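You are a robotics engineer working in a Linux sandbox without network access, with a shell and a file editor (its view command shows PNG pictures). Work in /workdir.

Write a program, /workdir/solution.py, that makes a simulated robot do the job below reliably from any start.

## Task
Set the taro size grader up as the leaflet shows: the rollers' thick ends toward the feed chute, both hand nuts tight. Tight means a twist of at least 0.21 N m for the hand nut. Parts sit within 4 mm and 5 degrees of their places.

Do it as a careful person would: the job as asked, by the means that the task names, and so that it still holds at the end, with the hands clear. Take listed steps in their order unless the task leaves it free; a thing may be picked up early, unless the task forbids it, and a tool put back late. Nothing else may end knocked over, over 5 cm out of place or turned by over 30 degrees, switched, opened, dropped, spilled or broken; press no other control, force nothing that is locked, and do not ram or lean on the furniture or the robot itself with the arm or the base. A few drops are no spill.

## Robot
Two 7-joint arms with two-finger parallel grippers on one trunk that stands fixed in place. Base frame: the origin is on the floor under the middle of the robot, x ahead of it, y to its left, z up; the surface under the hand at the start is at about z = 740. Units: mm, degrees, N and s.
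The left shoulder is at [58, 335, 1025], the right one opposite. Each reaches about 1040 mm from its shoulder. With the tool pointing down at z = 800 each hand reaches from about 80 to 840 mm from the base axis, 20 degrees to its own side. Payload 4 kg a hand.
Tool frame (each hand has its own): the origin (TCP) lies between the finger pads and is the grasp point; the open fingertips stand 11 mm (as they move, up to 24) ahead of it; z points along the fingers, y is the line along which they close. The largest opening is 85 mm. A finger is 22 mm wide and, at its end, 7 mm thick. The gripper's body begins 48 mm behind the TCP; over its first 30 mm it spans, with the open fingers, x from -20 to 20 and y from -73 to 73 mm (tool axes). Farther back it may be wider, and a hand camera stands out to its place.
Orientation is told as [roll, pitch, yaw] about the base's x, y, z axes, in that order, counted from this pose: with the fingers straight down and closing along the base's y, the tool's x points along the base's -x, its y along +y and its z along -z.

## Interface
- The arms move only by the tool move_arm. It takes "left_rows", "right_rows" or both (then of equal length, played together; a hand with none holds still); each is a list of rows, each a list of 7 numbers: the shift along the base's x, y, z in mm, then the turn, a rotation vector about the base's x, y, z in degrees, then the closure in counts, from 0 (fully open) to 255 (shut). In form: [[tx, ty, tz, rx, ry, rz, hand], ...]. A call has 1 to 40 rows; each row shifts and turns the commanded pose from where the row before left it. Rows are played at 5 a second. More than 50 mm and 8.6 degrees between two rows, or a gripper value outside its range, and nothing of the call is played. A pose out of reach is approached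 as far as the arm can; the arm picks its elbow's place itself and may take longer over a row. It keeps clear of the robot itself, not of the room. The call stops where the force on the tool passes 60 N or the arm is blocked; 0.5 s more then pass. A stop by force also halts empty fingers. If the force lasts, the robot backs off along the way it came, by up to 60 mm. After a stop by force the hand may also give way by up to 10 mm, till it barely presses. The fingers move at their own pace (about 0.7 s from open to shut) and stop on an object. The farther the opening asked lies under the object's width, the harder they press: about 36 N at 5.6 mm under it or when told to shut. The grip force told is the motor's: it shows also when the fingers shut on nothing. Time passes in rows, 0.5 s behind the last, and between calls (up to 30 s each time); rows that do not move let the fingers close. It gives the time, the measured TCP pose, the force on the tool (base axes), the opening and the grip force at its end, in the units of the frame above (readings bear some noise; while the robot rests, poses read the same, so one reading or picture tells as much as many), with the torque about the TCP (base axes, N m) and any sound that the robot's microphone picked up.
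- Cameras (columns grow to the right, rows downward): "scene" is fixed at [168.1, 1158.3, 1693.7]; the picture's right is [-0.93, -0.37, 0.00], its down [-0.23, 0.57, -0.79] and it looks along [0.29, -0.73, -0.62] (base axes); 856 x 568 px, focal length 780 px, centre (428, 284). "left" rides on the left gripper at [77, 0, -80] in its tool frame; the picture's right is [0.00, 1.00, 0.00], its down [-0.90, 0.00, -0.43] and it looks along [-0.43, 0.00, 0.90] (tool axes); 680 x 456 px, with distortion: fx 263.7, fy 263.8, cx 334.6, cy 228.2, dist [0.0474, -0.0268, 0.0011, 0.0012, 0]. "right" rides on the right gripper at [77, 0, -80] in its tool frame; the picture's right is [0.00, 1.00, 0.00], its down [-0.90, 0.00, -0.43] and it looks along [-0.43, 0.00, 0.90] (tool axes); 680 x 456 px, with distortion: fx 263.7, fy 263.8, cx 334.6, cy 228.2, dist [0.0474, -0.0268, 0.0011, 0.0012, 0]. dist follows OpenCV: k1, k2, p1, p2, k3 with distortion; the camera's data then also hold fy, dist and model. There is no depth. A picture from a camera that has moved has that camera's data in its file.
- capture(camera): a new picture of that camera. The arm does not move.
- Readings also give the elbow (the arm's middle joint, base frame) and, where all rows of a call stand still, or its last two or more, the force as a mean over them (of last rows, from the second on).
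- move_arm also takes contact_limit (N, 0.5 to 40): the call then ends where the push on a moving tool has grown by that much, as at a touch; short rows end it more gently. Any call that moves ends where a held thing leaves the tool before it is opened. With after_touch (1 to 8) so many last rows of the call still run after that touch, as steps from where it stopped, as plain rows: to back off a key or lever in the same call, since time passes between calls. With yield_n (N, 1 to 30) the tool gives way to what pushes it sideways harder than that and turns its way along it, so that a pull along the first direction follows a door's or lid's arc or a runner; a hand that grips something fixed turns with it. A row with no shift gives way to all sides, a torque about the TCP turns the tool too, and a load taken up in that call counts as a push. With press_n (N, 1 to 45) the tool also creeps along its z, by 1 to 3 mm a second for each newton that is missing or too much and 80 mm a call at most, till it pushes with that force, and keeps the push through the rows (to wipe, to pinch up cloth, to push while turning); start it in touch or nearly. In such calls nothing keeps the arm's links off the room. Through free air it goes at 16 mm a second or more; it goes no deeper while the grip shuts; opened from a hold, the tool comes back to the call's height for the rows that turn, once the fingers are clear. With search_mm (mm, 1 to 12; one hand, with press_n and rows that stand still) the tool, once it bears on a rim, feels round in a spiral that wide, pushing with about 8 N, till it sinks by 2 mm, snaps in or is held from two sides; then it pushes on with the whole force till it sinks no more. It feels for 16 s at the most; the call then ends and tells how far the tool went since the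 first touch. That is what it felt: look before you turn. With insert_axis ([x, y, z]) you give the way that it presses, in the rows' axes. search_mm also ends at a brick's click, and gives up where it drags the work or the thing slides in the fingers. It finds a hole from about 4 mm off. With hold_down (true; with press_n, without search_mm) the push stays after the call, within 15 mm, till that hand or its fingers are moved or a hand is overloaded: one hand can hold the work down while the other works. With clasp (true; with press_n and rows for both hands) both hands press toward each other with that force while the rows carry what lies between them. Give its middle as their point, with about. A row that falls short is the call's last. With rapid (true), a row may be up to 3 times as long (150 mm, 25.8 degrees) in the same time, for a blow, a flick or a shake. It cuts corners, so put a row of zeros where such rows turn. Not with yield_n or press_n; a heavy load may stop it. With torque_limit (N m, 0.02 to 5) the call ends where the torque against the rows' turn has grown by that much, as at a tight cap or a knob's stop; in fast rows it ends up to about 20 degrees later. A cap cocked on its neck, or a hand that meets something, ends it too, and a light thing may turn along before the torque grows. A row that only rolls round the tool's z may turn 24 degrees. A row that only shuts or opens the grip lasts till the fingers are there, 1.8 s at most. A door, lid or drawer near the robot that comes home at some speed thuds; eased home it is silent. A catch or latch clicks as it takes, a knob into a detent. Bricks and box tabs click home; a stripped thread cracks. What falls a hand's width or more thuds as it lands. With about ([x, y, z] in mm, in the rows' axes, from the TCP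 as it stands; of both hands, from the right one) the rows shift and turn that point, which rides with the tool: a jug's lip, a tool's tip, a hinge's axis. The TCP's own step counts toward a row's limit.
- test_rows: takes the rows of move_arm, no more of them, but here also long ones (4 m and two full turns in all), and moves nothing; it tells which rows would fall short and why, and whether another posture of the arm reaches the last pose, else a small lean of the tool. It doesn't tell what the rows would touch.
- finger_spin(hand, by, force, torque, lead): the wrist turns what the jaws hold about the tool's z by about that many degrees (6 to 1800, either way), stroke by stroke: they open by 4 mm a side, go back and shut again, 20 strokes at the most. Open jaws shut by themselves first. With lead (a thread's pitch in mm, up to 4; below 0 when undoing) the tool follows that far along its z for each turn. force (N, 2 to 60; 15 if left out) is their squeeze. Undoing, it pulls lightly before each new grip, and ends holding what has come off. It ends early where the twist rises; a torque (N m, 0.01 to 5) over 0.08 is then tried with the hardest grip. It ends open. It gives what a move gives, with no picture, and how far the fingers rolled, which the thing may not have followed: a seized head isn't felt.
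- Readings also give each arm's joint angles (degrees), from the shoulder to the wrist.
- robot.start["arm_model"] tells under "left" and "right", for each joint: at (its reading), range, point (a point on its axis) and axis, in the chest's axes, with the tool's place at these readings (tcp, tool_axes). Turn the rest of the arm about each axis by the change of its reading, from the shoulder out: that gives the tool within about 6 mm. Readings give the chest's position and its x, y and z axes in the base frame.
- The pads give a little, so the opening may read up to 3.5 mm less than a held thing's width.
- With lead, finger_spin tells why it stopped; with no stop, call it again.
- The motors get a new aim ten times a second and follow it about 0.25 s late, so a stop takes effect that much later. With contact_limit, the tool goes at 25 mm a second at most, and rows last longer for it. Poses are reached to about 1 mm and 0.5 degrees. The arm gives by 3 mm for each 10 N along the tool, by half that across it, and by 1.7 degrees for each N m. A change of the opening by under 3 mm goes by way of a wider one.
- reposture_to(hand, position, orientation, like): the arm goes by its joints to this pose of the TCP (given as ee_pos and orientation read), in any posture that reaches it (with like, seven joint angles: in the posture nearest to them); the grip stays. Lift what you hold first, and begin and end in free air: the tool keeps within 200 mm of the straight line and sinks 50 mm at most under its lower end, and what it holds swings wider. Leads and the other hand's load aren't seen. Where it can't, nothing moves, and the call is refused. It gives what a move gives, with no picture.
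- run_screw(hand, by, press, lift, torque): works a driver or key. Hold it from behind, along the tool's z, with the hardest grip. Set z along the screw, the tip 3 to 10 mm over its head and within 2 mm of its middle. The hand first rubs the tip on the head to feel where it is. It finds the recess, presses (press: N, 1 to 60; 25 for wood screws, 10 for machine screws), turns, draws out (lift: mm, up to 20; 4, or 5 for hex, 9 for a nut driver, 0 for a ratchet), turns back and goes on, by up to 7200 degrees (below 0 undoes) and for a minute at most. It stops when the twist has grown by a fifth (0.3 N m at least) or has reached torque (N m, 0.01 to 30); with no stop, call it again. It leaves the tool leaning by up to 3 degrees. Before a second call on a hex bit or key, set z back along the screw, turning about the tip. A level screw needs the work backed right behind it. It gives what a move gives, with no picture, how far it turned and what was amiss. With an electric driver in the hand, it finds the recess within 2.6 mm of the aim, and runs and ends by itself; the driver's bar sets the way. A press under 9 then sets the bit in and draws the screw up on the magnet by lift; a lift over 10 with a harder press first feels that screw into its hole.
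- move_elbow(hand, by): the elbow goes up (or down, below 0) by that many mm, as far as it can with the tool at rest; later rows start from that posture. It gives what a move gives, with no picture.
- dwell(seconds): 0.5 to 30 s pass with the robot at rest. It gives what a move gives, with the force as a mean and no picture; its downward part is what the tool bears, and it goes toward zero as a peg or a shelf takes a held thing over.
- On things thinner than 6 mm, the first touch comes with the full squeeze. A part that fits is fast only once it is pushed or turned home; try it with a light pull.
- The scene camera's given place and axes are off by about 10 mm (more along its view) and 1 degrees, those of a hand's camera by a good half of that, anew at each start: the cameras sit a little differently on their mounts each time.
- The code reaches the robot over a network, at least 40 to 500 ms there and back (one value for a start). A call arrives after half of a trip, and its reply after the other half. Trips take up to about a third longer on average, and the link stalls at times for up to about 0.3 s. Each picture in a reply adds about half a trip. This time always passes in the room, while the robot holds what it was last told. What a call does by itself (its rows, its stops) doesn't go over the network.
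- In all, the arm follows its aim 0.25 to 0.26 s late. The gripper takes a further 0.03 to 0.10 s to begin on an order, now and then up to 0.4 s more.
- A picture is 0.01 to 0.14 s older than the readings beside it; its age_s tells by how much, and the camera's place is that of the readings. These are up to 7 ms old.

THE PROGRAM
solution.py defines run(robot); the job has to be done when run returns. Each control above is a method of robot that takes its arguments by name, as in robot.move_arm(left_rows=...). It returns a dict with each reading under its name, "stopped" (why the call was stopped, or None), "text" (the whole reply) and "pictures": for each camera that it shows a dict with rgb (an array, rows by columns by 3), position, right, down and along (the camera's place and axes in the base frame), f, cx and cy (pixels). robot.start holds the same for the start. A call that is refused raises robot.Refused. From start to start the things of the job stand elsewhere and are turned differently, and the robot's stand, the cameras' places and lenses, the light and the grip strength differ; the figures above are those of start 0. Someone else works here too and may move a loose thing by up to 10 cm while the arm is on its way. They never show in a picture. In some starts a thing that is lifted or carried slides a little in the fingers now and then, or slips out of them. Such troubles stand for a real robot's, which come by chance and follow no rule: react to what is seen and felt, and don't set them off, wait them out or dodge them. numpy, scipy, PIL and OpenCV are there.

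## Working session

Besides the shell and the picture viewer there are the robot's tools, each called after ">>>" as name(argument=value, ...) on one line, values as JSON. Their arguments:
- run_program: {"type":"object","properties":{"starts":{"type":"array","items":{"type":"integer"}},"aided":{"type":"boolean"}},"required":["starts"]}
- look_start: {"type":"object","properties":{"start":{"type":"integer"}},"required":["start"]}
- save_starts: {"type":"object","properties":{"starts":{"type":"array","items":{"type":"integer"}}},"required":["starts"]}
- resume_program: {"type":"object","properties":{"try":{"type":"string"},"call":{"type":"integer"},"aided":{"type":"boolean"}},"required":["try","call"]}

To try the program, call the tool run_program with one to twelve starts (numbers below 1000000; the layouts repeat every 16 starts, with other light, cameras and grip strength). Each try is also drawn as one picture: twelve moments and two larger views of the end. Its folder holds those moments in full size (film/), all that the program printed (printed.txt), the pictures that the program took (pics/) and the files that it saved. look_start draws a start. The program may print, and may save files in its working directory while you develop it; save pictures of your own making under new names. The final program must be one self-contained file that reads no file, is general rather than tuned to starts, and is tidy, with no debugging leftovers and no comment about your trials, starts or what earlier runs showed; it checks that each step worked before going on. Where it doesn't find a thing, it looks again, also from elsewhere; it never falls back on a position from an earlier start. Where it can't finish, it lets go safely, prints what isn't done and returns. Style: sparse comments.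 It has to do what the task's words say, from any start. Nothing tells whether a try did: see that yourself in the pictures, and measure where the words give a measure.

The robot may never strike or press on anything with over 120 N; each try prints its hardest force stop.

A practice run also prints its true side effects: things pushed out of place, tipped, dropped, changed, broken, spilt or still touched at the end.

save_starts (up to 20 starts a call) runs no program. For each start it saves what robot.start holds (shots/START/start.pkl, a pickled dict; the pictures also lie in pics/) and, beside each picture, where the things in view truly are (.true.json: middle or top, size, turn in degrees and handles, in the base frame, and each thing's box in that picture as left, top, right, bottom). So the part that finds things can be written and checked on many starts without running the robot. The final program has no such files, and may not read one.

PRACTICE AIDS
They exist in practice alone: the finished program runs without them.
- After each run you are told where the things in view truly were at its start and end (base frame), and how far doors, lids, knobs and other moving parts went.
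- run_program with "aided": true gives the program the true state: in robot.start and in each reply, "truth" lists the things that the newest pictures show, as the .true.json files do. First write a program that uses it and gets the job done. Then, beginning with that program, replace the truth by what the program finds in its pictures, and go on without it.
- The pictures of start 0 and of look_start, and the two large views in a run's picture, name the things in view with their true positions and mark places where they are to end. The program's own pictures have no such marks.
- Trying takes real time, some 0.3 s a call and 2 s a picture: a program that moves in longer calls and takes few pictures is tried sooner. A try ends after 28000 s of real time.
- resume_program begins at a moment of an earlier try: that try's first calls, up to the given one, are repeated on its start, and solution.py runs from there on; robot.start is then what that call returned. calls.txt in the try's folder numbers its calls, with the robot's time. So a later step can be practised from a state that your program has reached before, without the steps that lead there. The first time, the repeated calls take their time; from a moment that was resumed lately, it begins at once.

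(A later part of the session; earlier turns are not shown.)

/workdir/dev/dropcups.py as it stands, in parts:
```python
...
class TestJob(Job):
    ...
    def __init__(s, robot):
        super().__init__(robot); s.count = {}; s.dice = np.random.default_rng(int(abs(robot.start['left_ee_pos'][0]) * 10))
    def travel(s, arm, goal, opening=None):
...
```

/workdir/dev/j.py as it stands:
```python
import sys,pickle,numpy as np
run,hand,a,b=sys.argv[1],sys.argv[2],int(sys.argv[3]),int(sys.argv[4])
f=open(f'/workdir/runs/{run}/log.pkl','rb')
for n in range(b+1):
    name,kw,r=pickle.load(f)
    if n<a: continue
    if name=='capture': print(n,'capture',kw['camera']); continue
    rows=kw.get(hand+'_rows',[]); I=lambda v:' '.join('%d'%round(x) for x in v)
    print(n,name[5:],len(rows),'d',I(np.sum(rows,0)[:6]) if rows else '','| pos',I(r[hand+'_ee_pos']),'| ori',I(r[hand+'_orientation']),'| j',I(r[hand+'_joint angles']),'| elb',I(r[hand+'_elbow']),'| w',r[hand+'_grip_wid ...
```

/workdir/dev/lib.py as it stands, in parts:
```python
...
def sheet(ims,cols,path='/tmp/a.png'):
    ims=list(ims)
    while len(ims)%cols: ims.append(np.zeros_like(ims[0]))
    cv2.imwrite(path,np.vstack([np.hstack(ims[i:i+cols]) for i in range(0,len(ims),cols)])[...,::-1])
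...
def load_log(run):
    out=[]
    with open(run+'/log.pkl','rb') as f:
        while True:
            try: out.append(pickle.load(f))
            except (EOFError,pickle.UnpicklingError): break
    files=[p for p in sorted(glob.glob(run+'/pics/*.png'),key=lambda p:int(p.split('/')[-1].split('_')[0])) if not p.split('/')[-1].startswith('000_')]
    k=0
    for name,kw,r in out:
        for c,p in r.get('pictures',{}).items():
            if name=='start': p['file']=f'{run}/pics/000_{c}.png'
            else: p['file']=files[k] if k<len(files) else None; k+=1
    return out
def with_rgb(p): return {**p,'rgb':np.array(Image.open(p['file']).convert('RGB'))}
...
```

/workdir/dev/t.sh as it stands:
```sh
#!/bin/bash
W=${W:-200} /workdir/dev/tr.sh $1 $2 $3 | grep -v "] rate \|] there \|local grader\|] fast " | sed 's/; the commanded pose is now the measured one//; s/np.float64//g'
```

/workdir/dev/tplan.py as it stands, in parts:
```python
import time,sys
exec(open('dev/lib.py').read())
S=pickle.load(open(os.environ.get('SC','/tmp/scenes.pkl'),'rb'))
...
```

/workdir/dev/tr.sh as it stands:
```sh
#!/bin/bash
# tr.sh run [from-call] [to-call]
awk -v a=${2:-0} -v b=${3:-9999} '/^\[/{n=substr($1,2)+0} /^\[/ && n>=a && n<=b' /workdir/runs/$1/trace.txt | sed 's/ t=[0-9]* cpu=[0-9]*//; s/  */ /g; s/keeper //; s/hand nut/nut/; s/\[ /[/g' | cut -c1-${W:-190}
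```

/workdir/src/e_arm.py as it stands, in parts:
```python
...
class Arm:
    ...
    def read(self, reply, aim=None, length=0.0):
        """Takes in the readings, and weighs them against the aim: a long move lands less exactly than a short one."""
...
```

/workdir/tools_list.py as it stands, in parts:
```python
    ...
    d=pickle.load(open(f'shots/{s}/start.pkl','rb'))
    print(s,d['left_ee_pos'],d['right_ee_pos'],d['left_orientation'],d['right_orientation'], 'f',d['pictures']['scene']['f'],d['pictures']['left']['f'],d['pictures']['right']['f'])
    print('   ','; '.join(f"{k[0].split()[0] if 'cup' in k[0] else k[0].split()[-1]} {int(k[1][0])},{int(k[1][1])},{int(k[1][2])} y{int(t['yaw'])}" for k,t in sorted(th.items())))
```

```bash
cd /workdir; for r in 48 49 62; do W=170 dev/t.sh 019_start$r 0 999 | grep -A400 -m1 "PLAN nut.*seat" | grep "PLAN nut\|slid nut\|down\|spin \[\|yield\|finger_spin\|VERIFY nut" | sed "s/\* finger_spin {'hand': '[a-z]*', //; s/'torque': 0.38, 'lead': 1.25}//" | cut -c1-150 | head -14; echo; done;  W=170 dev/tr.sh 019_start51 418 448 | grep -v "spin" | cut -c1-150 | head -20
```

```text
[304] PLAN nut left seat (354,126,768 y117 l0,0) -> (623,204,903 y-179 l0,0) 47
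[321] slid nut [0.76 0. -0.14 -0.02 -0.31 -0.03] m 0.97 w 0.92 n 58 c 0.84
[325] down [-0.66 -0.41 7.2 ] [0.38 0.11 0.23] [-2.5 0.2 2.2] [0.02, 0.08, -0.05]
[326] 'by': 720,  fingers rolled: 720.0 | strokes: 5
[326] spin [-0.16 -0.01 5.1 ] 44.5 [-0.1 -0.3 -0.5] 31.099999999999994
[327] 'by': 720,  fingers rolled: 720.0 | strokes: 5
[327] spin [-0.06 -0.01 3.6 ] 44.5 [0.1 -0.3 0.1] 31.19999999999999
[328] 'by': 720,  fingers rolled: 720.0 | strokes: 5
[328] spin [-0.06 -0.11 0.1 ] 44.5 [-0.1 -1. 0.2] 31.400000000000006
[329] 'by': 720,  fingers rolled: 11.0 | strokes: 2 | stopped: the twist at the wrist rose to the torque asked
[329] spin [-0.36 -0.11 0.1 ] 44.5 [-0.7 -0.4 -0.3] 171.6
[330] 'by': 90,  fingers rolled: 1.0 | strokes: 2 | stopped: the twist at the wrist rose to the torque asked f
[330] spin [-0.36 -0.01 0.1 ] 44.5 [-0.1 -0.2 -0.1] 170.0
[337] VERIFY nut 0.93 1.1

[307] PLAN nut left seat (629,385,768 y165 l0,0) -> (623,203,903 y-179 l0,0) 47
[329] down [-0.11 -0.03 7.79] [-0.01 0.1 0.04] [1.8 0.7 -0.7] [-0.17, 0.1, 0.01]
[330] 'by': 720,  fingers rolled: 720.0 | strokes: 5
[330] spin [-1.11 -0.03 5.09] 44.1 [-0.9 0.2 0.6] 30.900000000000006
[331] 'by': 720,  fingers rolled: 720.0 | strokes: 5
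[331] spin [-0.61 0.37 3.49] 44.1 [-0.5 -0.1 -0.2] 31.599999999999994
[332] 'by': 720,  fingers rolled: 720.0 | strokes: 5
[332] spin [-0.81 0.07 0.89] 44.1 [-0.4 0.6 0.1] 32.19999999999999
[333] 'by': 720,  fingers rolled: 17.0 | strokes: 2 | stopped: the twist at the wrist rose to the torque asked
[333] spin [-1.91 0.17 1.09] 44.2 [-1. -2.7 -1.1] 165.5
[334] 'by': 90,  fingers rolled: 1.0 | strokes: 2 | stopped: the twist at the wrist rose to the torque asked f
[334] spin [-1.71 0.37 1.69] 44.7 [-0.2 -0.7 0.2] 160.8
[340] VERIFY nut 0.95 0.5
[340] PLAN nut left stage (770,368,769 y117 l-13,-6) -> (455,38,769 y90 l-14,0) 47

[302] PLAN nut left seat (731,533,768 y-62 l0,0) -> (623,205,903 y-179 l0,0) 47
[317] down [-0.2 -0.12 7.55] [0.01 -0.1 0.16] [0. 0.8 2.3] [-0.07, 0.0, 0.02]
[318] 'by': 720,  fingers rolled: 720.0 | strokes: 5
[318] spin [-0.1 -0.42 5.55] 47.7 [-0.3 0.1 0.8] 31.599999999999994
[319] 'by': 720,  fingers rolled: 720.0 | strokes: 5
[319] spin [-0.1 -0.42 3.35] 47.3 [0.3 0.5 -0.1] 31.69999999999999
[320] 'by': 720,  fingers rolled: 720.0 | strokes: 5
[320] spin [-0. -0.32 1.95] 47.3 [0.3 -0.4 -0.3] 32.400000000000006
[321] 'by': 720,  fingers rolled: 56.0 | strokes: 2 | stopped: the twist at the wrist rose to the torque asked
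[321] spin [0.5 -0.42 3.45] 47.1 [0.1 -0.8 0.2] 182.4
[322] 'by': 90,  fingers rolled: 1.0 | strokes: 2 | stopped: the twist at the wrist rose to the torque asked f
[322] spin [0.1 -0.22 3.55] 44.2 [-0.2 0.4 1.2] 181.8
[329] VERIFY nut 0.93 0.6
[329] PLAN nut right seat (525,-175,768 y-105 l0,0) -> (624,-152,903 y-179 l0,0) 47

[418] lifted 31.2 [-0.1 0.6 0.1] [0.0, -0.03, 0.0]
[420] fast nut [0.17 -0.09 -0.07 -0.01 -0.01 -0. ] m 0.32 w 0.10 n 63 c 0.29
[420] slid nut [-2.91 -1.59 -5.81 -1.37 2.4 -0.03] m 0.69 w 0.49 n 68 c 0.58
[422] fast nut [-0.04 0.03 0.02 -0. 0.01 -0.01] m 0.62 w 0.41 n 68 c 0.54
[422] local grader [0.61 0.32 0.04] prior [0.22 0.14 0. ] 0.9459459459459459 296
[429] over [-0.01 -0.01 0.13] [0.21 -0.07 0.14] [-0.4 -0.1 0. ]
[430] down [-0.21 -0.01 -4.97] [0.21 -0.07 0.14] [0. 0.4 2.7] [-0.01, 0.05, 0.03]
[439] SETBACK the nut does not tighten
[448] rate nut 6 [624.58 204.87 870.07 0.02 -1.21 0.11] m 0.82 w 0.65 c 0.65 n 264 delta [0.43 -0.14 -5.27 0.02 -1.21 0. ]
[448] rate nut 6 [624.58 204.86 870.07 -0.01 -1.2 0.09] m 0.83 w 0.65 c 0.66 n 264 delta [1.03 0.17 -5.23 -0.01 -1.2 0. ]
[448] rate nut 4 [624.55 204.81 870.08 -0.19 -1.12 0.11] m 0.84 w 0.66 c 0.66 n 264 delta [0.39 -0.2 -5.27 -0.19 -1.12 0. ]
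[448] rate nut 4 [624.64 204.83 870.04 -0.08 -1.41 0.09] m 0.83 w 0.63 c 0.66 n 264 delta [-2.94 -0.02 0.02 -0.07 -0.22 0. ]
[448] rate nut 4 [624.63 204.84 870.04 -0.03 -1.4 0.09] m 0.82 w 0.65 c 0.65 n 264 delta [3.05 -0.02 -0.1 -0.02 -0.2 0. ]
[448] rate nut 4 [624.64 204.85 870.04 -0.02 -1.4 0.09] m 0.83 w 0.63 c 0.65 n 264 delta [0.05 -3. -0.03 -0.01 -0.2 0. ]
[448] rate nut 4 [624.64 204.83 870.04 -0.1 -1.4 0.09] m 0.83 w 0.63 c 0.66 n 264 delta [0.06 2.97 -0.04 -0.09 -0.2 0. ]
[448] rate nut 4 [624.09 204.8 894. -179.06 16.11 -1.71] m 0.92 w 0.70 c 0.65 n 251 delta [-0.28 0.25 -0.06 2.14 1.79 0. ]
[448] rate nut 4 [624.58 204.69 870. -1.08 -0.87 67.67] m 0.82 w 0.59 c 0.65 n 264 delta [-0.83 -0.37 -0. -1.33 2.77 -0. ]
[448] rate nut 4 [622.18 192.96 882.84 -83.95 -67.69 -70.99] m 0.56 w 0.32 c 0.42 n 216 delta [-0.05 -0.16 0.33 -1.35 -6.73 0. ]
[448] rate nut 4 [630.75 194.79 882.17 -89.7 50.93 95.19] m 0.49 w 0.31 c 0.45 n 242 delta [0.55 0.72 -0.01 3.37 -2.09 0. ]
[448] rate nut 4 [624.09 204.78 894.01 63.3 167.4 0.89] m 0.89 w 0.69 c 0.64 n 252 delta [0.6 0.25 -0.03 2.15 -4.92 0. ]
```

```bash
cd /workdir; export OMP_NUM_THREADS=1; python3 - <<'EOF'
exec(open('dev/lib.py').read())
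run='runs/019_start51'; L=load_log(run)
caps=[n for n in range(405,470) if L[n][0]=='capture' and L[n][1]['camera']=='left']; print(caps)
ims=[]
for n in caps[:6]:
    im=with_rgb(L[n][2]['pictures']['left'])['rgb'].copy(); cv2.putText(im,str(n),(4,16),0,.5,(255,255,0),1); ims.append(im)
sheet(ims,3)
for n in range(428,441):
    r=L[n][2]
    if L[n][0]!='capture': print(n,L[n][0],r['left_ee_pos'],r['left_orientation'],r['left_ft_force'],[l for l in r['text'].split('\n') if 'sound' in l or 'hear' in l])
EOF
```

```text
[406, 411, 420, 422, 444, 446, 448, 451, 464, 466, 468]
428 move_arm [625.7, 205.4, 920.7] [0.3, 2.7, -149.4] [-0.1, 0.4, 0.5] []
429 move_arm [625.9, 205.1, 921.5] [-0.2, 2.7, -150.0] [-0.4, -0.1, 0.0] []
430 move_arm [625.7, 205.1, 902.4] [-0.2, 2.7, -150.0] [0.0, 0.4, 2.7] []
431 move_arm [625.7, 205.3, 901.4] [-0.1, 3.2, -150.0] [0.0, -0.7, 0.3] []
432 move_arm [624.1, 204.5, 901.5] [0.0, 0.2, -150.0] [0.0, -0.3, -0.3] []
433 finger_spin [623.1, 204.9, 901.8] [-0.7, 0.0, 29.7] [0.4, 0.3, 0.8] []
434 finger_spin [623.5, 204.1, 903.7] [-0.4, 0.1, 29.6] [0.4, -0.2, -0.4] []
435 finger_spin [623.3, 203.9, 904.8] [-0.6, 0.7, 29.3] [-0.2, 1.0, -0.8] []
436 finger_spin [623.8, 205.4, 906.9] [-0.5, 0.8, 29.3] [0.1, -0.1, 0.4] []
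437 finger_spin [624.5, 201.9, 913.3] [-0.9, 1.5, 29.1] [-0.6, 0.7, 0.8] []
438 finger_spin [624.3, 205.1, 915.1] [-1.2, 1.5, 28.9] [-0.2, -0.3, 0.5] []
439 finger_spin [624.0, 204.9, 917.9] [1.9, -0.2, 168.3] [0.3, -2.0, 0.1] []
```

View /tmp/a.png

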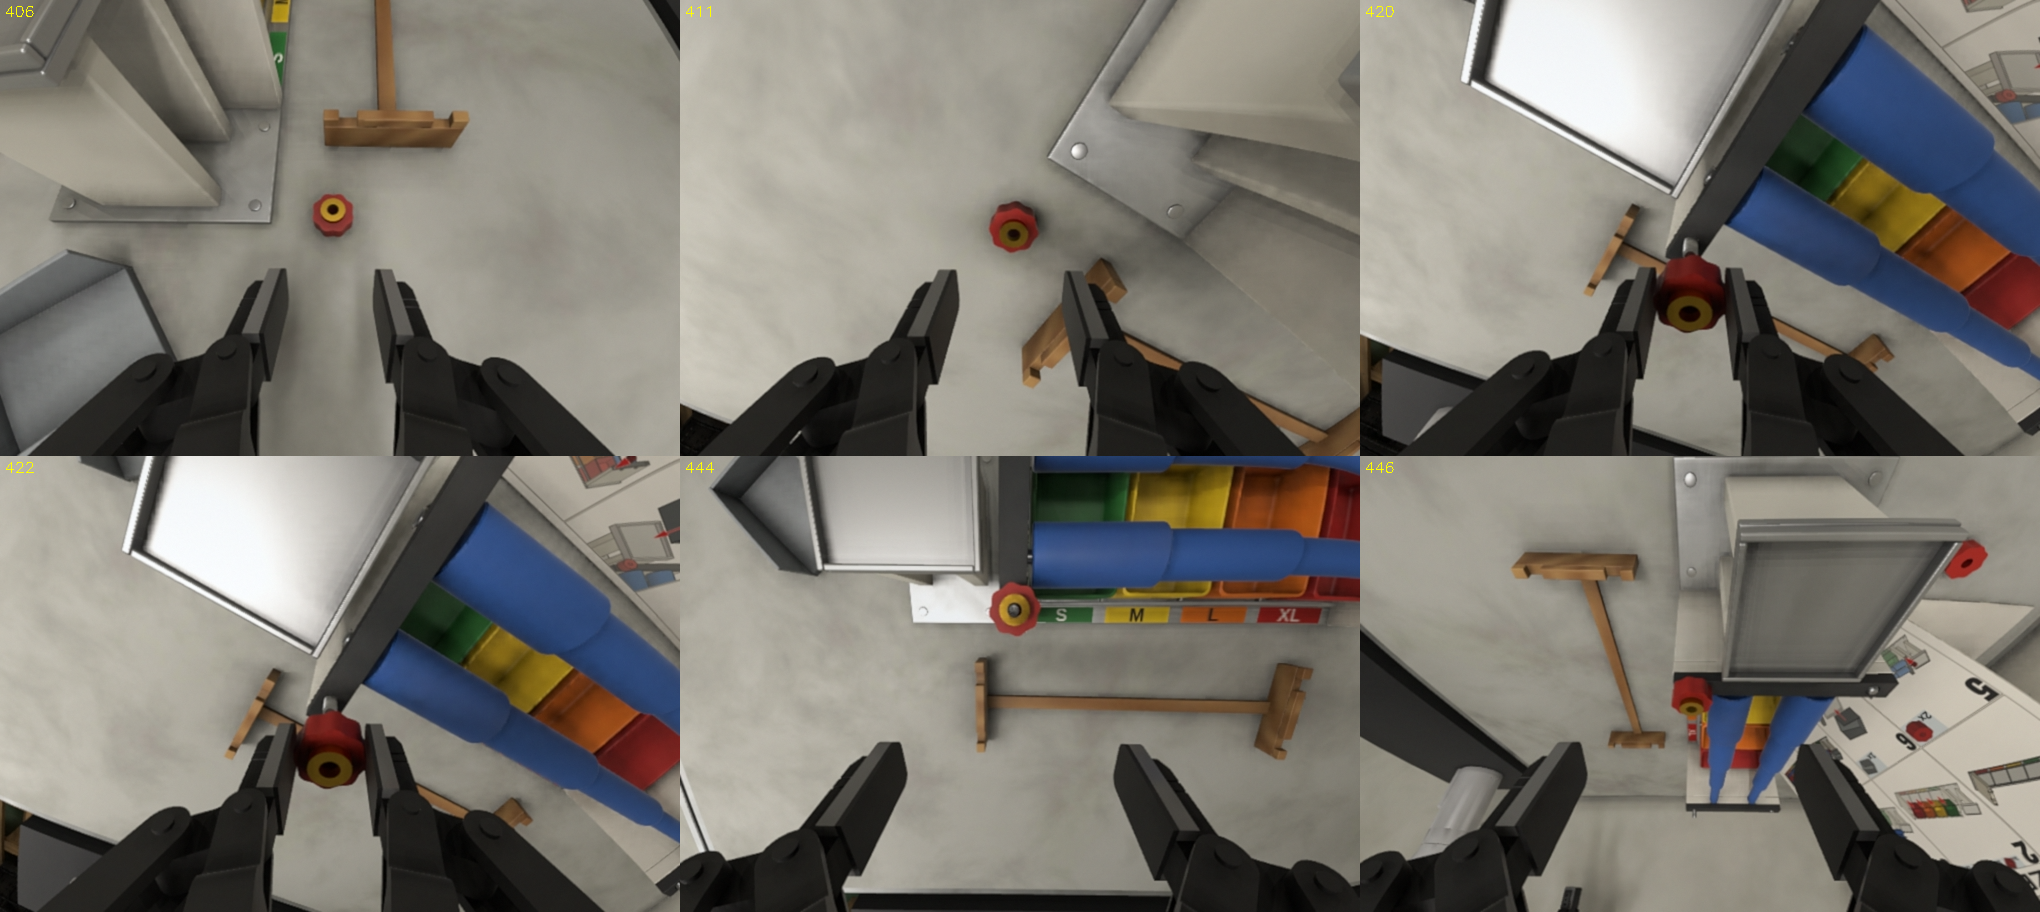

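```bash
cd /workdir; W=150 dev/tr.sh 019_start51 362 412 | grep -v "] there \|local grader" | cut -c1-135 | awk '/rate/{n++; if(n>14 && n<0) next} {print}' | head -70
```

```text
[363] rate nut 6 [475.83 141.07 754.6 -86.94 43.35 70.72] m 0.75 w 0.71 c 0.73 n 102 delta [-0.36 0.42 -0.27 -0.09 0.29 -0. ]
[363] rate nut 4 [475.84 141.08 754.59 -86.95 43.34 70.74] m 0.75 w 0.71 c 0.73 n 102 delta [-0.35 0.42 -0.27 -0.1 0.28 -0. ]
[363] rate nut 4 [476.17 140.89 754.29 -87.2 43.43 70.64] m 0.77 w 0.73 c 0.74 n 102 delta [-0.48 2.55 0.7 -0.12 0.22 -0. ]
[363] rate nut 4 [475.38 141.26 755.25 -87.19 43.52 70.55] m 0.77 w 0.73 c 0.73 n 102 delta [0.13 -2.56 -0.65 -0.05 0.29 -0. ]
[363] rate nut 4 [475.56 141.36 755.2 -87.18 43.42 70.66] m 0.76 w 0.72 c 0.73 n 102 delta [-0.97 0.89 -2.47 -0.12 0.2 -0. ]
[363] rate nut 4 [475.94 140.82 754.4 -87.27 43.49 70.58] m 0.78 w 0.74 c 0.74 n 102 delta [0.55 -0.88 2.56 -0.13 0.31 -0. ]
[366] at grasp [0.36 0.17 0.15 -0.25 0.05 -0.12]
[367] closed 31.2 [0.1 -0.2 1. ] [0.36 0.17 0.15 -0.25 0.05 -0.12]
[369] lifted 31.2 [-0.1 -1. -0.3] [-0.02, 0.0, -0.01]
[371] fast nut [-0. 0.09 0.01 0.02 -0.02 0.01] m 0.83 w 0.85 n 64 c 0.70
[375] opened 38.0 [0.5 0.2 -0.1]
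[384] rate nut 6 [449.92 150.44 740. -0. -0. -26.55] m 0.47 w 0.42 c 0.61 n 264 delta [2.49 0.16 0. 0. -0. -0. ]
[384] rate nut 4 [449.98 149.88 740. -0. -0. -26.55] m 0.48 w 0.43 c 0.60 n 264 delta [2.78 -0.32 0. 0. -0. -0. ]
[384] rate nut 4 [449.92 149.56 740. -0. -0. -26.55] m 0.48 w 0.45 c 0.61 n 266 delta [-2.3 -2.13 0. 0. -0. -0. ]
[384] rate nut 4 [449.99 149.79 740. -0. -0. -26.55] m 0.49 w 0.44 c 0.61 n 266 delta [3.03 0.79 0. 0. -0. -0. ]
[384] rate nut 4 [449.84 150.38 740. -0. -0. -26.55] m 0.47 w 0.41 c 0.61 n 264 delta [1.29 -2.77 0. -0. 0. -0. ]
[384] rate nut 4 [449.95 149.5 740. -0. -0. -26.55] m 0.49 w 0.47 c 0.60 n 266 delta [-0.91 1.86 0. 0. -0. -0. ]
[384] rate nut 6 [450.17 140.27 754.35 -69. 68.47 69.99] m 0.85 w 0.68 c 0.83 n 254 delta [0.93 4.83 0.27 -0.44 -0.82 -0. ]
[384] rate nut 6 [625.63 205.07 874.11 -0.42 0.34 0.09] m 0.14 w 0.03 c 0.00 n 104 delta [2.08 0.38 -1.19 -0.42 0.34 0. ]
[384] rate nut 4 [450.13 140.28 754.38 -68.97 68.42 70.03] m 0.89 w 0.72 c 0.83 n 238 delta [0.91 4.87 0.28 -0.46 -0.87 -0. ]
[384] PLAN nut left stage (449,168,765 y-89 l-44,0) -> (560,325,768 y90 l-45,0) 47
[386] rate nut 6 [450.53 139.67 754.78 -80. -46.58 -46.65] m 0.89 w 0.86 c 0.57 n 98 delta [0.54 0.13 -0.61 -0.06 -0.04 -0. ]
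[386] rate nut 4 [450.53 139.67 754.78 -80. -46.59 -46.65] m 0.89 w 0.86 c 0.57 n 98 delta [0.55 0.13 -0.61 -0.06 -0.04 -0. ]
[386] rate nut 4 [450.59 139.5 754.76 -80.06 -46.65 -46.6 ] m 0.89 w 0.86 c 0.57 n 98 delta [-1.48 -2.54 -0.15 -0.01 -0.09 -0. ]
[386] rate nut 4 [450.48 139.53 754.77 -80.12 -46.58 -46.68] m 0.89 w 0.86 c 0.56 n 98 delta [1.48 2.55 -0.16 -0.11 -0.03 0. ]
[386] rate nut 4 [450.52 141.03 755.3 -80.04 -46.58 -46.66] m 0.81 w 0.79 c 0.57 n 98 delta [0.47 -0.3 -1.63 -0.04 -0. -0. ]
[386] rate nut 4 [450.55 137.94 754.21 -80.14 -46.65 -46.61] m 0.88 w 0.85 c 0.56 n 98 delta [-0.49 0.32 1.26 -0.09 -0.13 -0. ]
[389] at grasp [-0.51 -0.52 0.56 0.04 0.09 -0.28]
[394] closed 29.1 [-0.2 -0.1 0.1] [0.34 0.39 0.01 0.04 0.09 -0.28]
[396] lifted 29.1 [-0.5 -0.6 -0.5] [-0.02, 0.0, 0.01]
[400] fast nut [-0.15 0.06 -0.01 0. -0. -0. ] m 1.00 w 1.00 n 45 c 0.75
[403] opened 37.8 [0.6 0. 1.4]
[406] rate nut 6 [560.33 317.78 740. 0. 0. 120. ] m 0.73 w 0.69 c 0.55 n 98 delta [2.24 -1.67 -0. 0. -0. -0. ]
[406] rate nut 4 [560.32 317.8 740. -0. 0. 120. ] m 0.71 w 0.67 c 0.53 n 98 delta [2.26 -1.67 -0. 0. 0. -0. ]
[406] rate nut 4 [560.4 317.79 740. 0. 0. 120. ] m 0.74 w 0.69 c 0.55 n 98 delta [1.47 2.53 -0. 0. 0. 0. ]
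[406] rate nut 4 [560.32 317.8 740. 0. 0. 120. ] m 0.71 w 0.67 c 0.53 n 98 delta [-1.48 -2.6 -0. 0. 0. 0. ]
[406] rate nut 4 [560.33 317.79 740. 0. 0. 120. ] m 0.72 w 0.68 c 0.53 n 98 delta [-2.59 1.49 -0. 0. -0. 0. ]
[406] rate nut 4 [560.39 317.79 740. 0. 0. 120. ] m 0.74 w 0.69 c 0.51 n 98 delta [2.57 -1.56 -0. 0. -0. 0. ]
[406] PLAN nut left seat (560,317,768 y-150 l0,0) -> (623,204,903 y-149 l0,0) 47
[411] rate nut 6 [562.53 317.44 740. -0. 0. -0. ] m 0.67 w 0.60 c 0.59 n 98 delta [2.13 -0.35 -0. -0. 0. -0. ]
[411] rate nut 4 [562.52 317.3 740. -0. 0. -0. ] m 0.64 w 0.62 c 0.60 n 100 delta [2.12 -0.49 -0. -0. 0. 0. ]
[411] rate nut 4 [562.58 317.38 740. -0. 0. -0. ] m 0.76 w 0.70 c 0.59 n 98 delta [-2.95 -0.06 -0. -0. 0. 0. ]
[411] rate nut 4 [562.54 317.3 740. -0. 0. -0. ] m 0.64 w 0.62 c 0.58 n 100 delta [3. -0.14 -0. -0. 0. -0. ]
[411] rate nut 4 [562.51 317.29 740. -0. 0. -0. ] m 0.65 w 0.62 c 0.58 n 100 delta [-0.02 -3.14 -0. -0. 0. 0. ]
[411] rate nut 4 [562.6 317.36 740. -0. 0. -0. ] m 0.79 w 0.74 c 0.57 n 98 delta [0.07 2.92 -0. -0. 0. -0. ]
```

```bash
cd /workdir; python3 dev/j.py 019_start51 left 8 22 | cut -c1-150; echo; python3 dev/j.py 019_start49 left 12 22 | cut -c1-150; for r in 61 53 60 54; do echo == $r; W=150 dev/tr.sh 019_start$r 0 999 | grep -B9 -A3 -m1 "SETBACK" | grep -v "local grader" | cut -c1-140 | tail -9; done
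```

```text
8 arm 16 d -29 107 -73 0 0 120 | pos 364 347 1036 | ori 0 0 120 | j 107 2 115 109 -2 72 69 | elb 69 307 1440 | w 85.2 
9 arm 10 d -14 53 -37 0 0 60 | pos 349 399 998 | ori 0 0 180 | j 97 -2 113 115 2 64 15 | elb 76 334 1447 | w 85.2 
10 arm 4 d 50 -50 40 0 -10 0 | pos 399 350 1041 | ori 0 10 180 | j 104 8 120 112 -11 63 20 | elb 59 261 1442 | w 85.2 
11 elbow 0 d  | pos 399 350 1040 | ori 0 10 180 | j 104 8 120 112 -11 63 20 | elb 59 261 1442 | w 85.2 
12 capture left
13 arm 9 d 280 -20 19 0 -15 0 | pos 680 329 1060 | ori 0 25 -180 | j 147 -33 126 77 36 60 -23 | elb 260 444 1379 | w 85.2 
14 elbow 0 d  | pos 679 329 1060 | ori 0 25 -180 | j 173 -26 174 76 3 53 0 | elb 239 331 1402 | w 85.2 
15 capture left
16 arm 9 d -140 -270 20 0 0 0 | pos 541 57 1081 | ori 0 25 -180 | j 176 -29 115 84 49 72 -65 | elb 261 328 1394 | w 85.2 
17 elbow 0 d  | pos 541 57 1081 | ori 0 25 -180 | j 176 -29 115 84 49 72 -65 | elb 261 328 1394 | w 85.2 
18 capture left
19 arm 15 d 105 -76 -115 -28 13 85 | pos 567 40 1051 | ori 9 20 -156 | j 175 -48 95 78 69 88 -96 | elb 372 345 1312 | w 85.2 
20 capture scene
21 arm 0 d  | pos 566 40 1051 | ori 9 20 -156 | j 175 -48 95 78 69 88 -96 | elb 366 341 1310 | w 85.2 
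22 arm 0 d  | pos 566 40 1051 | ori 9 20 -156 | j 175 -48 95 78 69 88 -96 | elb 366 341 1310 | w 85.2 

12 arm 9 d -140 -269 20 0 0 0 | pos 540 60 1080 | ori 0 25 -180 | j 26 20 -16 82 24 61 -49 | elb 186 274 1424 | w 85.1 
13 capture left
14 arm 15 d 108 -69 -115 -28 13 85 | pos 648 -8 964 | ori 12 0 -90 | j 33 48 1 49 6 73 -124 | elb 326 162 1305 | w 85.1 
15 capture left
16 arm 15 d 1 160 0 13 7 -89 | pos 649 151 963 | ori 0 5 180 | j 8 44 -21 59 17 74 -27 | elb 350 293 1331 | w 85.1 
17 capture left
18 arm 15 d 0 80 0 10 -3 -89 | pos 650 231 963 | ori -8 0 90 | j -10 43 -42 69 32 70 60 | elb 339 389 1333 | w 85.1 
19 elbow 0 d  | pos 650 231 963 | ori -8 0 90 | j 5 38 -10 69 9 66 75 | elb 320 314 1356 | w 85.1 
20 capture left
21 arm 15 d 2 130 1 -6 8 90 | pos 651 362 963 | ori 0 0 180 | j 1 43 10 59 -7 79 8 | elb 349 329 1332 | w 85.1 
22 capture left
== 61
[320] PLAN nut left seat (523,391,768 y-79 l0,0) -> (624,103,903 y-179 l0,0) 47
[329] rate nut 6 [522.99 391.15 740. -0. 0. 100.6 ] m 0.98 w 0.97 c 0.96 n 100 delta [0.02 0.2 0. 0. -0. -0. ]
[329] there feed chute 0.97 36287
[331] at grasp [0.02 0.42 1.22 0.1 0.1 0.1 ]
[332] closed 0.0 [0.9 0.3 0. ] [0.02 0.42 1.22 0.1 0.1 0.1 ]
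[333] SETBACK the fingers did not close on it
[343] rate nut 6 [581.57 340.65 740. -0. -0. -137.72] m 0.95 w 0.93 c 0.90 n 300 delta [-2.32 -0.3 -0. 0. -0. 0. ]
[343] PLAN nut left seat (581,340,768 y-77 l0,0) -> (624,103,903 y-149 l0,0) 47
[347] rate nut 6 [581.48 341.15 740. -0. 0. 72.28] m 0.90 w 0.86 c 0.94 n 98 delta [0.45 0.24 0. 0. 0. -0. ]
== 53
[280] VERIFY bar 0.68 0.9
[286] rate bar 4 [693.89 203.74 865.17 -0.73 0.2 0.32] m 0.91 w 0.87 c 0.65 n 546 delta [0.48 -0.14 -0.06 -0.73 0.2 0.28]
[286] rate bar 4 [693.81 -154.47 864.74 -0.81 0.05 -0.09] m 0.69 w 0.57 c 0.72 n 321 delta [0.19 -0.63 -0.57 -0.82 0.05 -0.12]
[286] PLAN nut right seat (365,-36,768 y-77 l0,0) -> (623,-154,903 y-179 l0,0) 47
[290] rate nut 6 [365.38 -36.42 740. -0. 0. 102.29] m 0.00 w 0.00 c 0.00 n 98 delta [-0. 0. 0. -0. -0. 0.]
[290] SETBACK things are not where they were
[299] rate nut 6 [403.49 48.29 740. -0. -0. -26.59] m 0.91 w 0.85 c 0.88 n 300 delta [-0.3 2.88 -0. -0. -0. -0. ]
[299] PLAN nut right seat (403,48,768 y-71 l0,0) -> (623,-154,903 y-179 l0,0) 47
[306] rate nut 6 [403.82 48.29 740. -0. 0. 108.41] m 0.98 w 0.97 c 0.94 n 100 delta [-0.11 -0.31 0. 0. -0. -0. ]
== 60
[379] PLAN feed chute left seat (711,416,793 y-79 l7,1) -> (734,260,930 y90 l-7,0) 23
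[386] rate feed chute 6 [759.06 406.03 740. 0. -0. -178.72] m 0.06 w 0.00 c -0.11 n 327 delta [-3.73 5.56 -0. 0. -0. -8.76]
[386] rate feed chute 6 [755.72 405.32 740. -0. -0. -88.38] m 0.09 w 0.00 c -0.14 n 328 delta [5.68 0.32 0. -0. -0. -8.43]
[386] rate feed chute 6 [745.25 410.33 740. -0. -0. 12.5 ] m 0.07 w 0.02 c -0.13 n 345 delta [-9.12 1.08 -0. 0. -0. 2.46]
[386] rate feed chute 6 [754.36 405.23 740. -0. 0. 91.55] m 0.10 w 0.00 c -0.12 n 317 delta [-5.53 1.03 0. 0. 0. -8.5 ]
[386] SETBACK things are not where they were
[394] rate feed chute 6 [710.9 474.94 740. -0. -0. 13.02] m 0.86 w 0.80 c 0.91 n 1123 delta [-0.83 -0.68 -0. 0. 0. -2.26]
[394] PLAN feed chute left seat (674,451,793 y-76 l0,0) -> (653,259,930 y-89 l0,0) 23
[398] rate feed chute 6 [711.32 473.74 740. -0. -0. 12.98] m 0.77 w 0.53 c 0.91 n 338 delta [0.14 -1.26 -0. -0. 0. -0.03]
== 54
[50] PLAN red cup right seat (571,-182,795 y173 l0,-7) -> (693,-65,801 y-179 l0,-7) 22
[52] rate red cup 6 [571.65 -207.14 740. -0. -0. -11.07] m 0.22 w 0.01 c 0.34 n 162 delta [1.07 12.48 -0. -0. 0. -4.43]
[52] rate red cup 6 [564.64 -227.36 740. -0. 0. 65.76] m 0.16 w 0.07 c 0.28 n 240 delta [-8.4 3.55 -0. 0. 0. -17.6 ]
[52] there yellow cup 0.99 18013
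[52] there roller 0.83 6886
[52] SETBACK things are not where they were
[59] rate red cup 6 [519.48 -200.13 740. -0. 0. 173.53] m 0.90 w 0.87 c 0.98 n 927 delta [-1.54 -0.2 -0. -0. 0. 3.2 ]
[59] PLAN red cup right seat (522,-162,795 y173 l0,-7) -> (693,-65,801 y-179 l0,-7) 22
[62] rate red cup 6 [519.69 -199.85 740. -0. -0. -6.58] m 0.98 w 0.98 c 1.00 n 193 delta [0.18 0.3 0. -0. -0. -0.12]
```

```bash
cd /workdir; python3 dev/j.py 019_start51 left 0 8 | cut -c1-150; python3 dev/j.py 019_start51 left 23 36 | cut -c1-150; python3 - <<'EOF'
import pickle,glob,numpy as np
for run in sorted(glob.glob('/workdir/runs/019_*')+glob.glob('/workdir/runs/018_*')):
    f=open(run+'/log.pkl','rb'); J={'left':[],'right':[]}
    while True:
        try: name,kw,r=pickle.load(f)
        except Exception: break
        if name=='start': rng=r['arm_model']['left']['range']; st=[(np.round(r[h+'_ee_pos']).astype(int).tolist()) for h in J]
        if name!='capture':
            for h in J: J[h].append(r[h+'_joint angles'])
    print(run[-11:],st,[(int(np.min(J[h],0)[0]),int(np.max(J[h],0)[0]),int(np.min(J[h],0)[1])) for h in J])
print(rng)
EOF
```

```text
0  0 d  | pos 393 239 1109 | ori 0 0 0 | j 134 -39 70 92 37 101 120 | elb 245 509 1358 | w 85.2 
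1 arm 0 d  | pos 393 239 1109 | ori 0 0 0 | j 134 -39 70 92 37 101 120 | elb 245 509 1358 | w 85.2 
2 elbow 0 d  | pos 393 239 1109 | ori 0 0 0 | j 134 -39 70 92 37 101 119 | elb 245 509 1358 | w 85.2 
3 arm 0 d  | pos 393 239 1109 | ori 0 0 0 | j 134 -39 70 92 37 101 119 | elb 245 509 1358 | w 85.2 
4 arm 0 d  | pos 393 239 1109 | ori 0 0 0 | j 134 -39 70 92 37 101 119 | elb 245 509 1358 | w 85.2 
5 arm 0 d  | pos 393 239 1109 | ori 0 0 0 | j 134 -39 70 92 37 101 119 | elb 245 509 1358 | w 85.2 
6 arm 3 d 0 0 0 0 0 0 | pos 393 239 1109 | ori 0 0 0 | j 134 -39 70 92 37 101 119 | elb 245 509 1358 | w 85.2 
7 elbow 0 d  | pos 393 239 1109 | ori 0 0 0 | j 129 -9 107 92 8 86 157 | elb 107 364 1437 | w 85.2 
8 arm 16 d -29 107 -73 0 0 120 | pos 364 347 1036 | ori 0 0 120 | j 107 2 115 109 -2 72 69 | elb 69 307 1440 | w 85.2 
23 arm 3 d 0 0 0 0 0 0 | pos 566 40 1051 | ori 9 20 -156 | j 175 -48 95 78 69 88 -96 | elb 366 341 1310 | w 85.2 
24 elbow 0 d  | pos 566 40 1051 | ori 9 20 -156 | j 175 -48 95 78 69 88 -96 | elb 366 341 1310 | w 85.2 
25 arm 12 d -217 360 -52 4 22 -22 | pos 348 401 999 | ori 0 0 180 | j 110 -59 58 115 48 101 -58 | elb 187 663 1245 | w 85.2 
26 elbow 0 d  | pos 349 401 999 | ori 0 0 180 | j 82 -11 89 116 12 65 1 | elb 64 400 1437 | w 85.2 
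27 elbow 0 d  | pos 349 401 999 | ori 0 0 180 | j 81 -4 94 116 4 64 11 | elb 66 354 1446 | w 85.2 
28 arm 4 d 50 -50 40 0 -10 0 | pos 397 350 1041 | ori 0 10 180 | j 68 -9 65 112 10 62 -6 | elb 45 388 1442 | w 85.2 
29 elbow 0 d  | pos 397 350 1041 | ori 0 10 180 | j 68 -9 65 112 10 62 -6 | elb 45 388 1442 | w 85.2 
30 capture left
31 arm 8 d 231 -70 19 0 -15 0 | pos 631 280 1061 | ori 0 25 180 | j 45 26 60 87 -31 56 19 | elb 204 199 1400 | w 85.2 
32 elbow 0 d  | pos 630 281 1061 | ori 0 25 180 | j 34 22 40 87 -18 52 9 | elb 200 248 1414 | w 85.2 
33 elbow 0 d  | pos 631 281 1060 | ori 0 25 180 | j 24 20 26 86 -10 51 3 | elb 192 276 1419 | w 85.2 
34 capture left
35 arm 9 d -140 -270 20 0 0 0 | pos 492 10 1077 | ori 0 25 180 | j 63 19 23 84 11 60 -46 | elb 127 211 1425 | w 85.2 
36 capture left
018_start18 [[384, 252, 1128], [448, -102, 1112]] [(-31, 91, -1), (-29, 67, -4)]
018_start28 [[431, 161, 1129], [411, -206, 1090]] [(-11, 42, -1), (-32, 93, -4)]
018_start33 [[285, 595, 1120], [437, -144, 1136]] [(-53, 47, 0), (-14, 53, -1)]
018_start39 [[427, 169, 1069], [466, -279, 1067]] [(-14, 45, -1), (-37, 48, -1)]
018_start46 [[506, 198, 1053], [442, -125, 1111]] [(-12, 40, -1), (-30, 50, -1)]
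018_start47 [[437, 144, 1091], [415, -197, 1138]] [(0, 92, -1), (-24, 54, -1)]
019_start48 [[431, 161, 1065], [510, -186, 1046]] [(-48, 63, -1), (-9, 53, -2)]
019_start49 [[402, 222, 1122], [446, -114, 1124]] [(-36, 48, -1), (-15, 41, -1)]
019_start50 [[452, 302, 1090], [437, -142, 1112]] [(-45, 51, -1), (-15, 46, -1)]
019_start51 [[393, 239, 1109], [431, -159, 1052]] [(-40, 175, -59), (-26, 49, -1)]
019_start52 [[394, 238, 1144], [423, -181, 1074]] [(-17, 46, -1), (-16, 63, -1)]
019_start53 [[404, 219, 1144], [431, -160, 1108]] [(-21, 47, -1), (-16, 52, -1)]
019_start54 [[435, 149, 1089], [417, -194, 1099]] [(-6, 50, -2), (-22, 41, -1)]
019_start59 [[416, 196, 1101], [479, -257, 1071]] [(-15, 46, -1), (-32, 49, -1)]
019_start60 [[443, 124, 1138], [423, -179, 1120]] [(-18, 49, -1), (-20, 48, -1)]
019_start61 [[436, 146, 1109], [434, -151, 1113]] [(-13, 42, -1), (-23, 52, -1)]
019_start62 [[401, 224, 1104], [439, -138, 1073]] [(-16, 46, -1), (-24, 48, -1)]
019_start63 [[436, 147, 1077], [454, -300, 1089]] [(-19, 47, -1), (-45, 49, -1)]
[[-175.0, 175.0], [-126.0, 126.0], [-175.0, 175.0], [2.0, 145.0], [-175.0, 175.0], [-117.0, 117.0], [-175.0, 175.0]]
```

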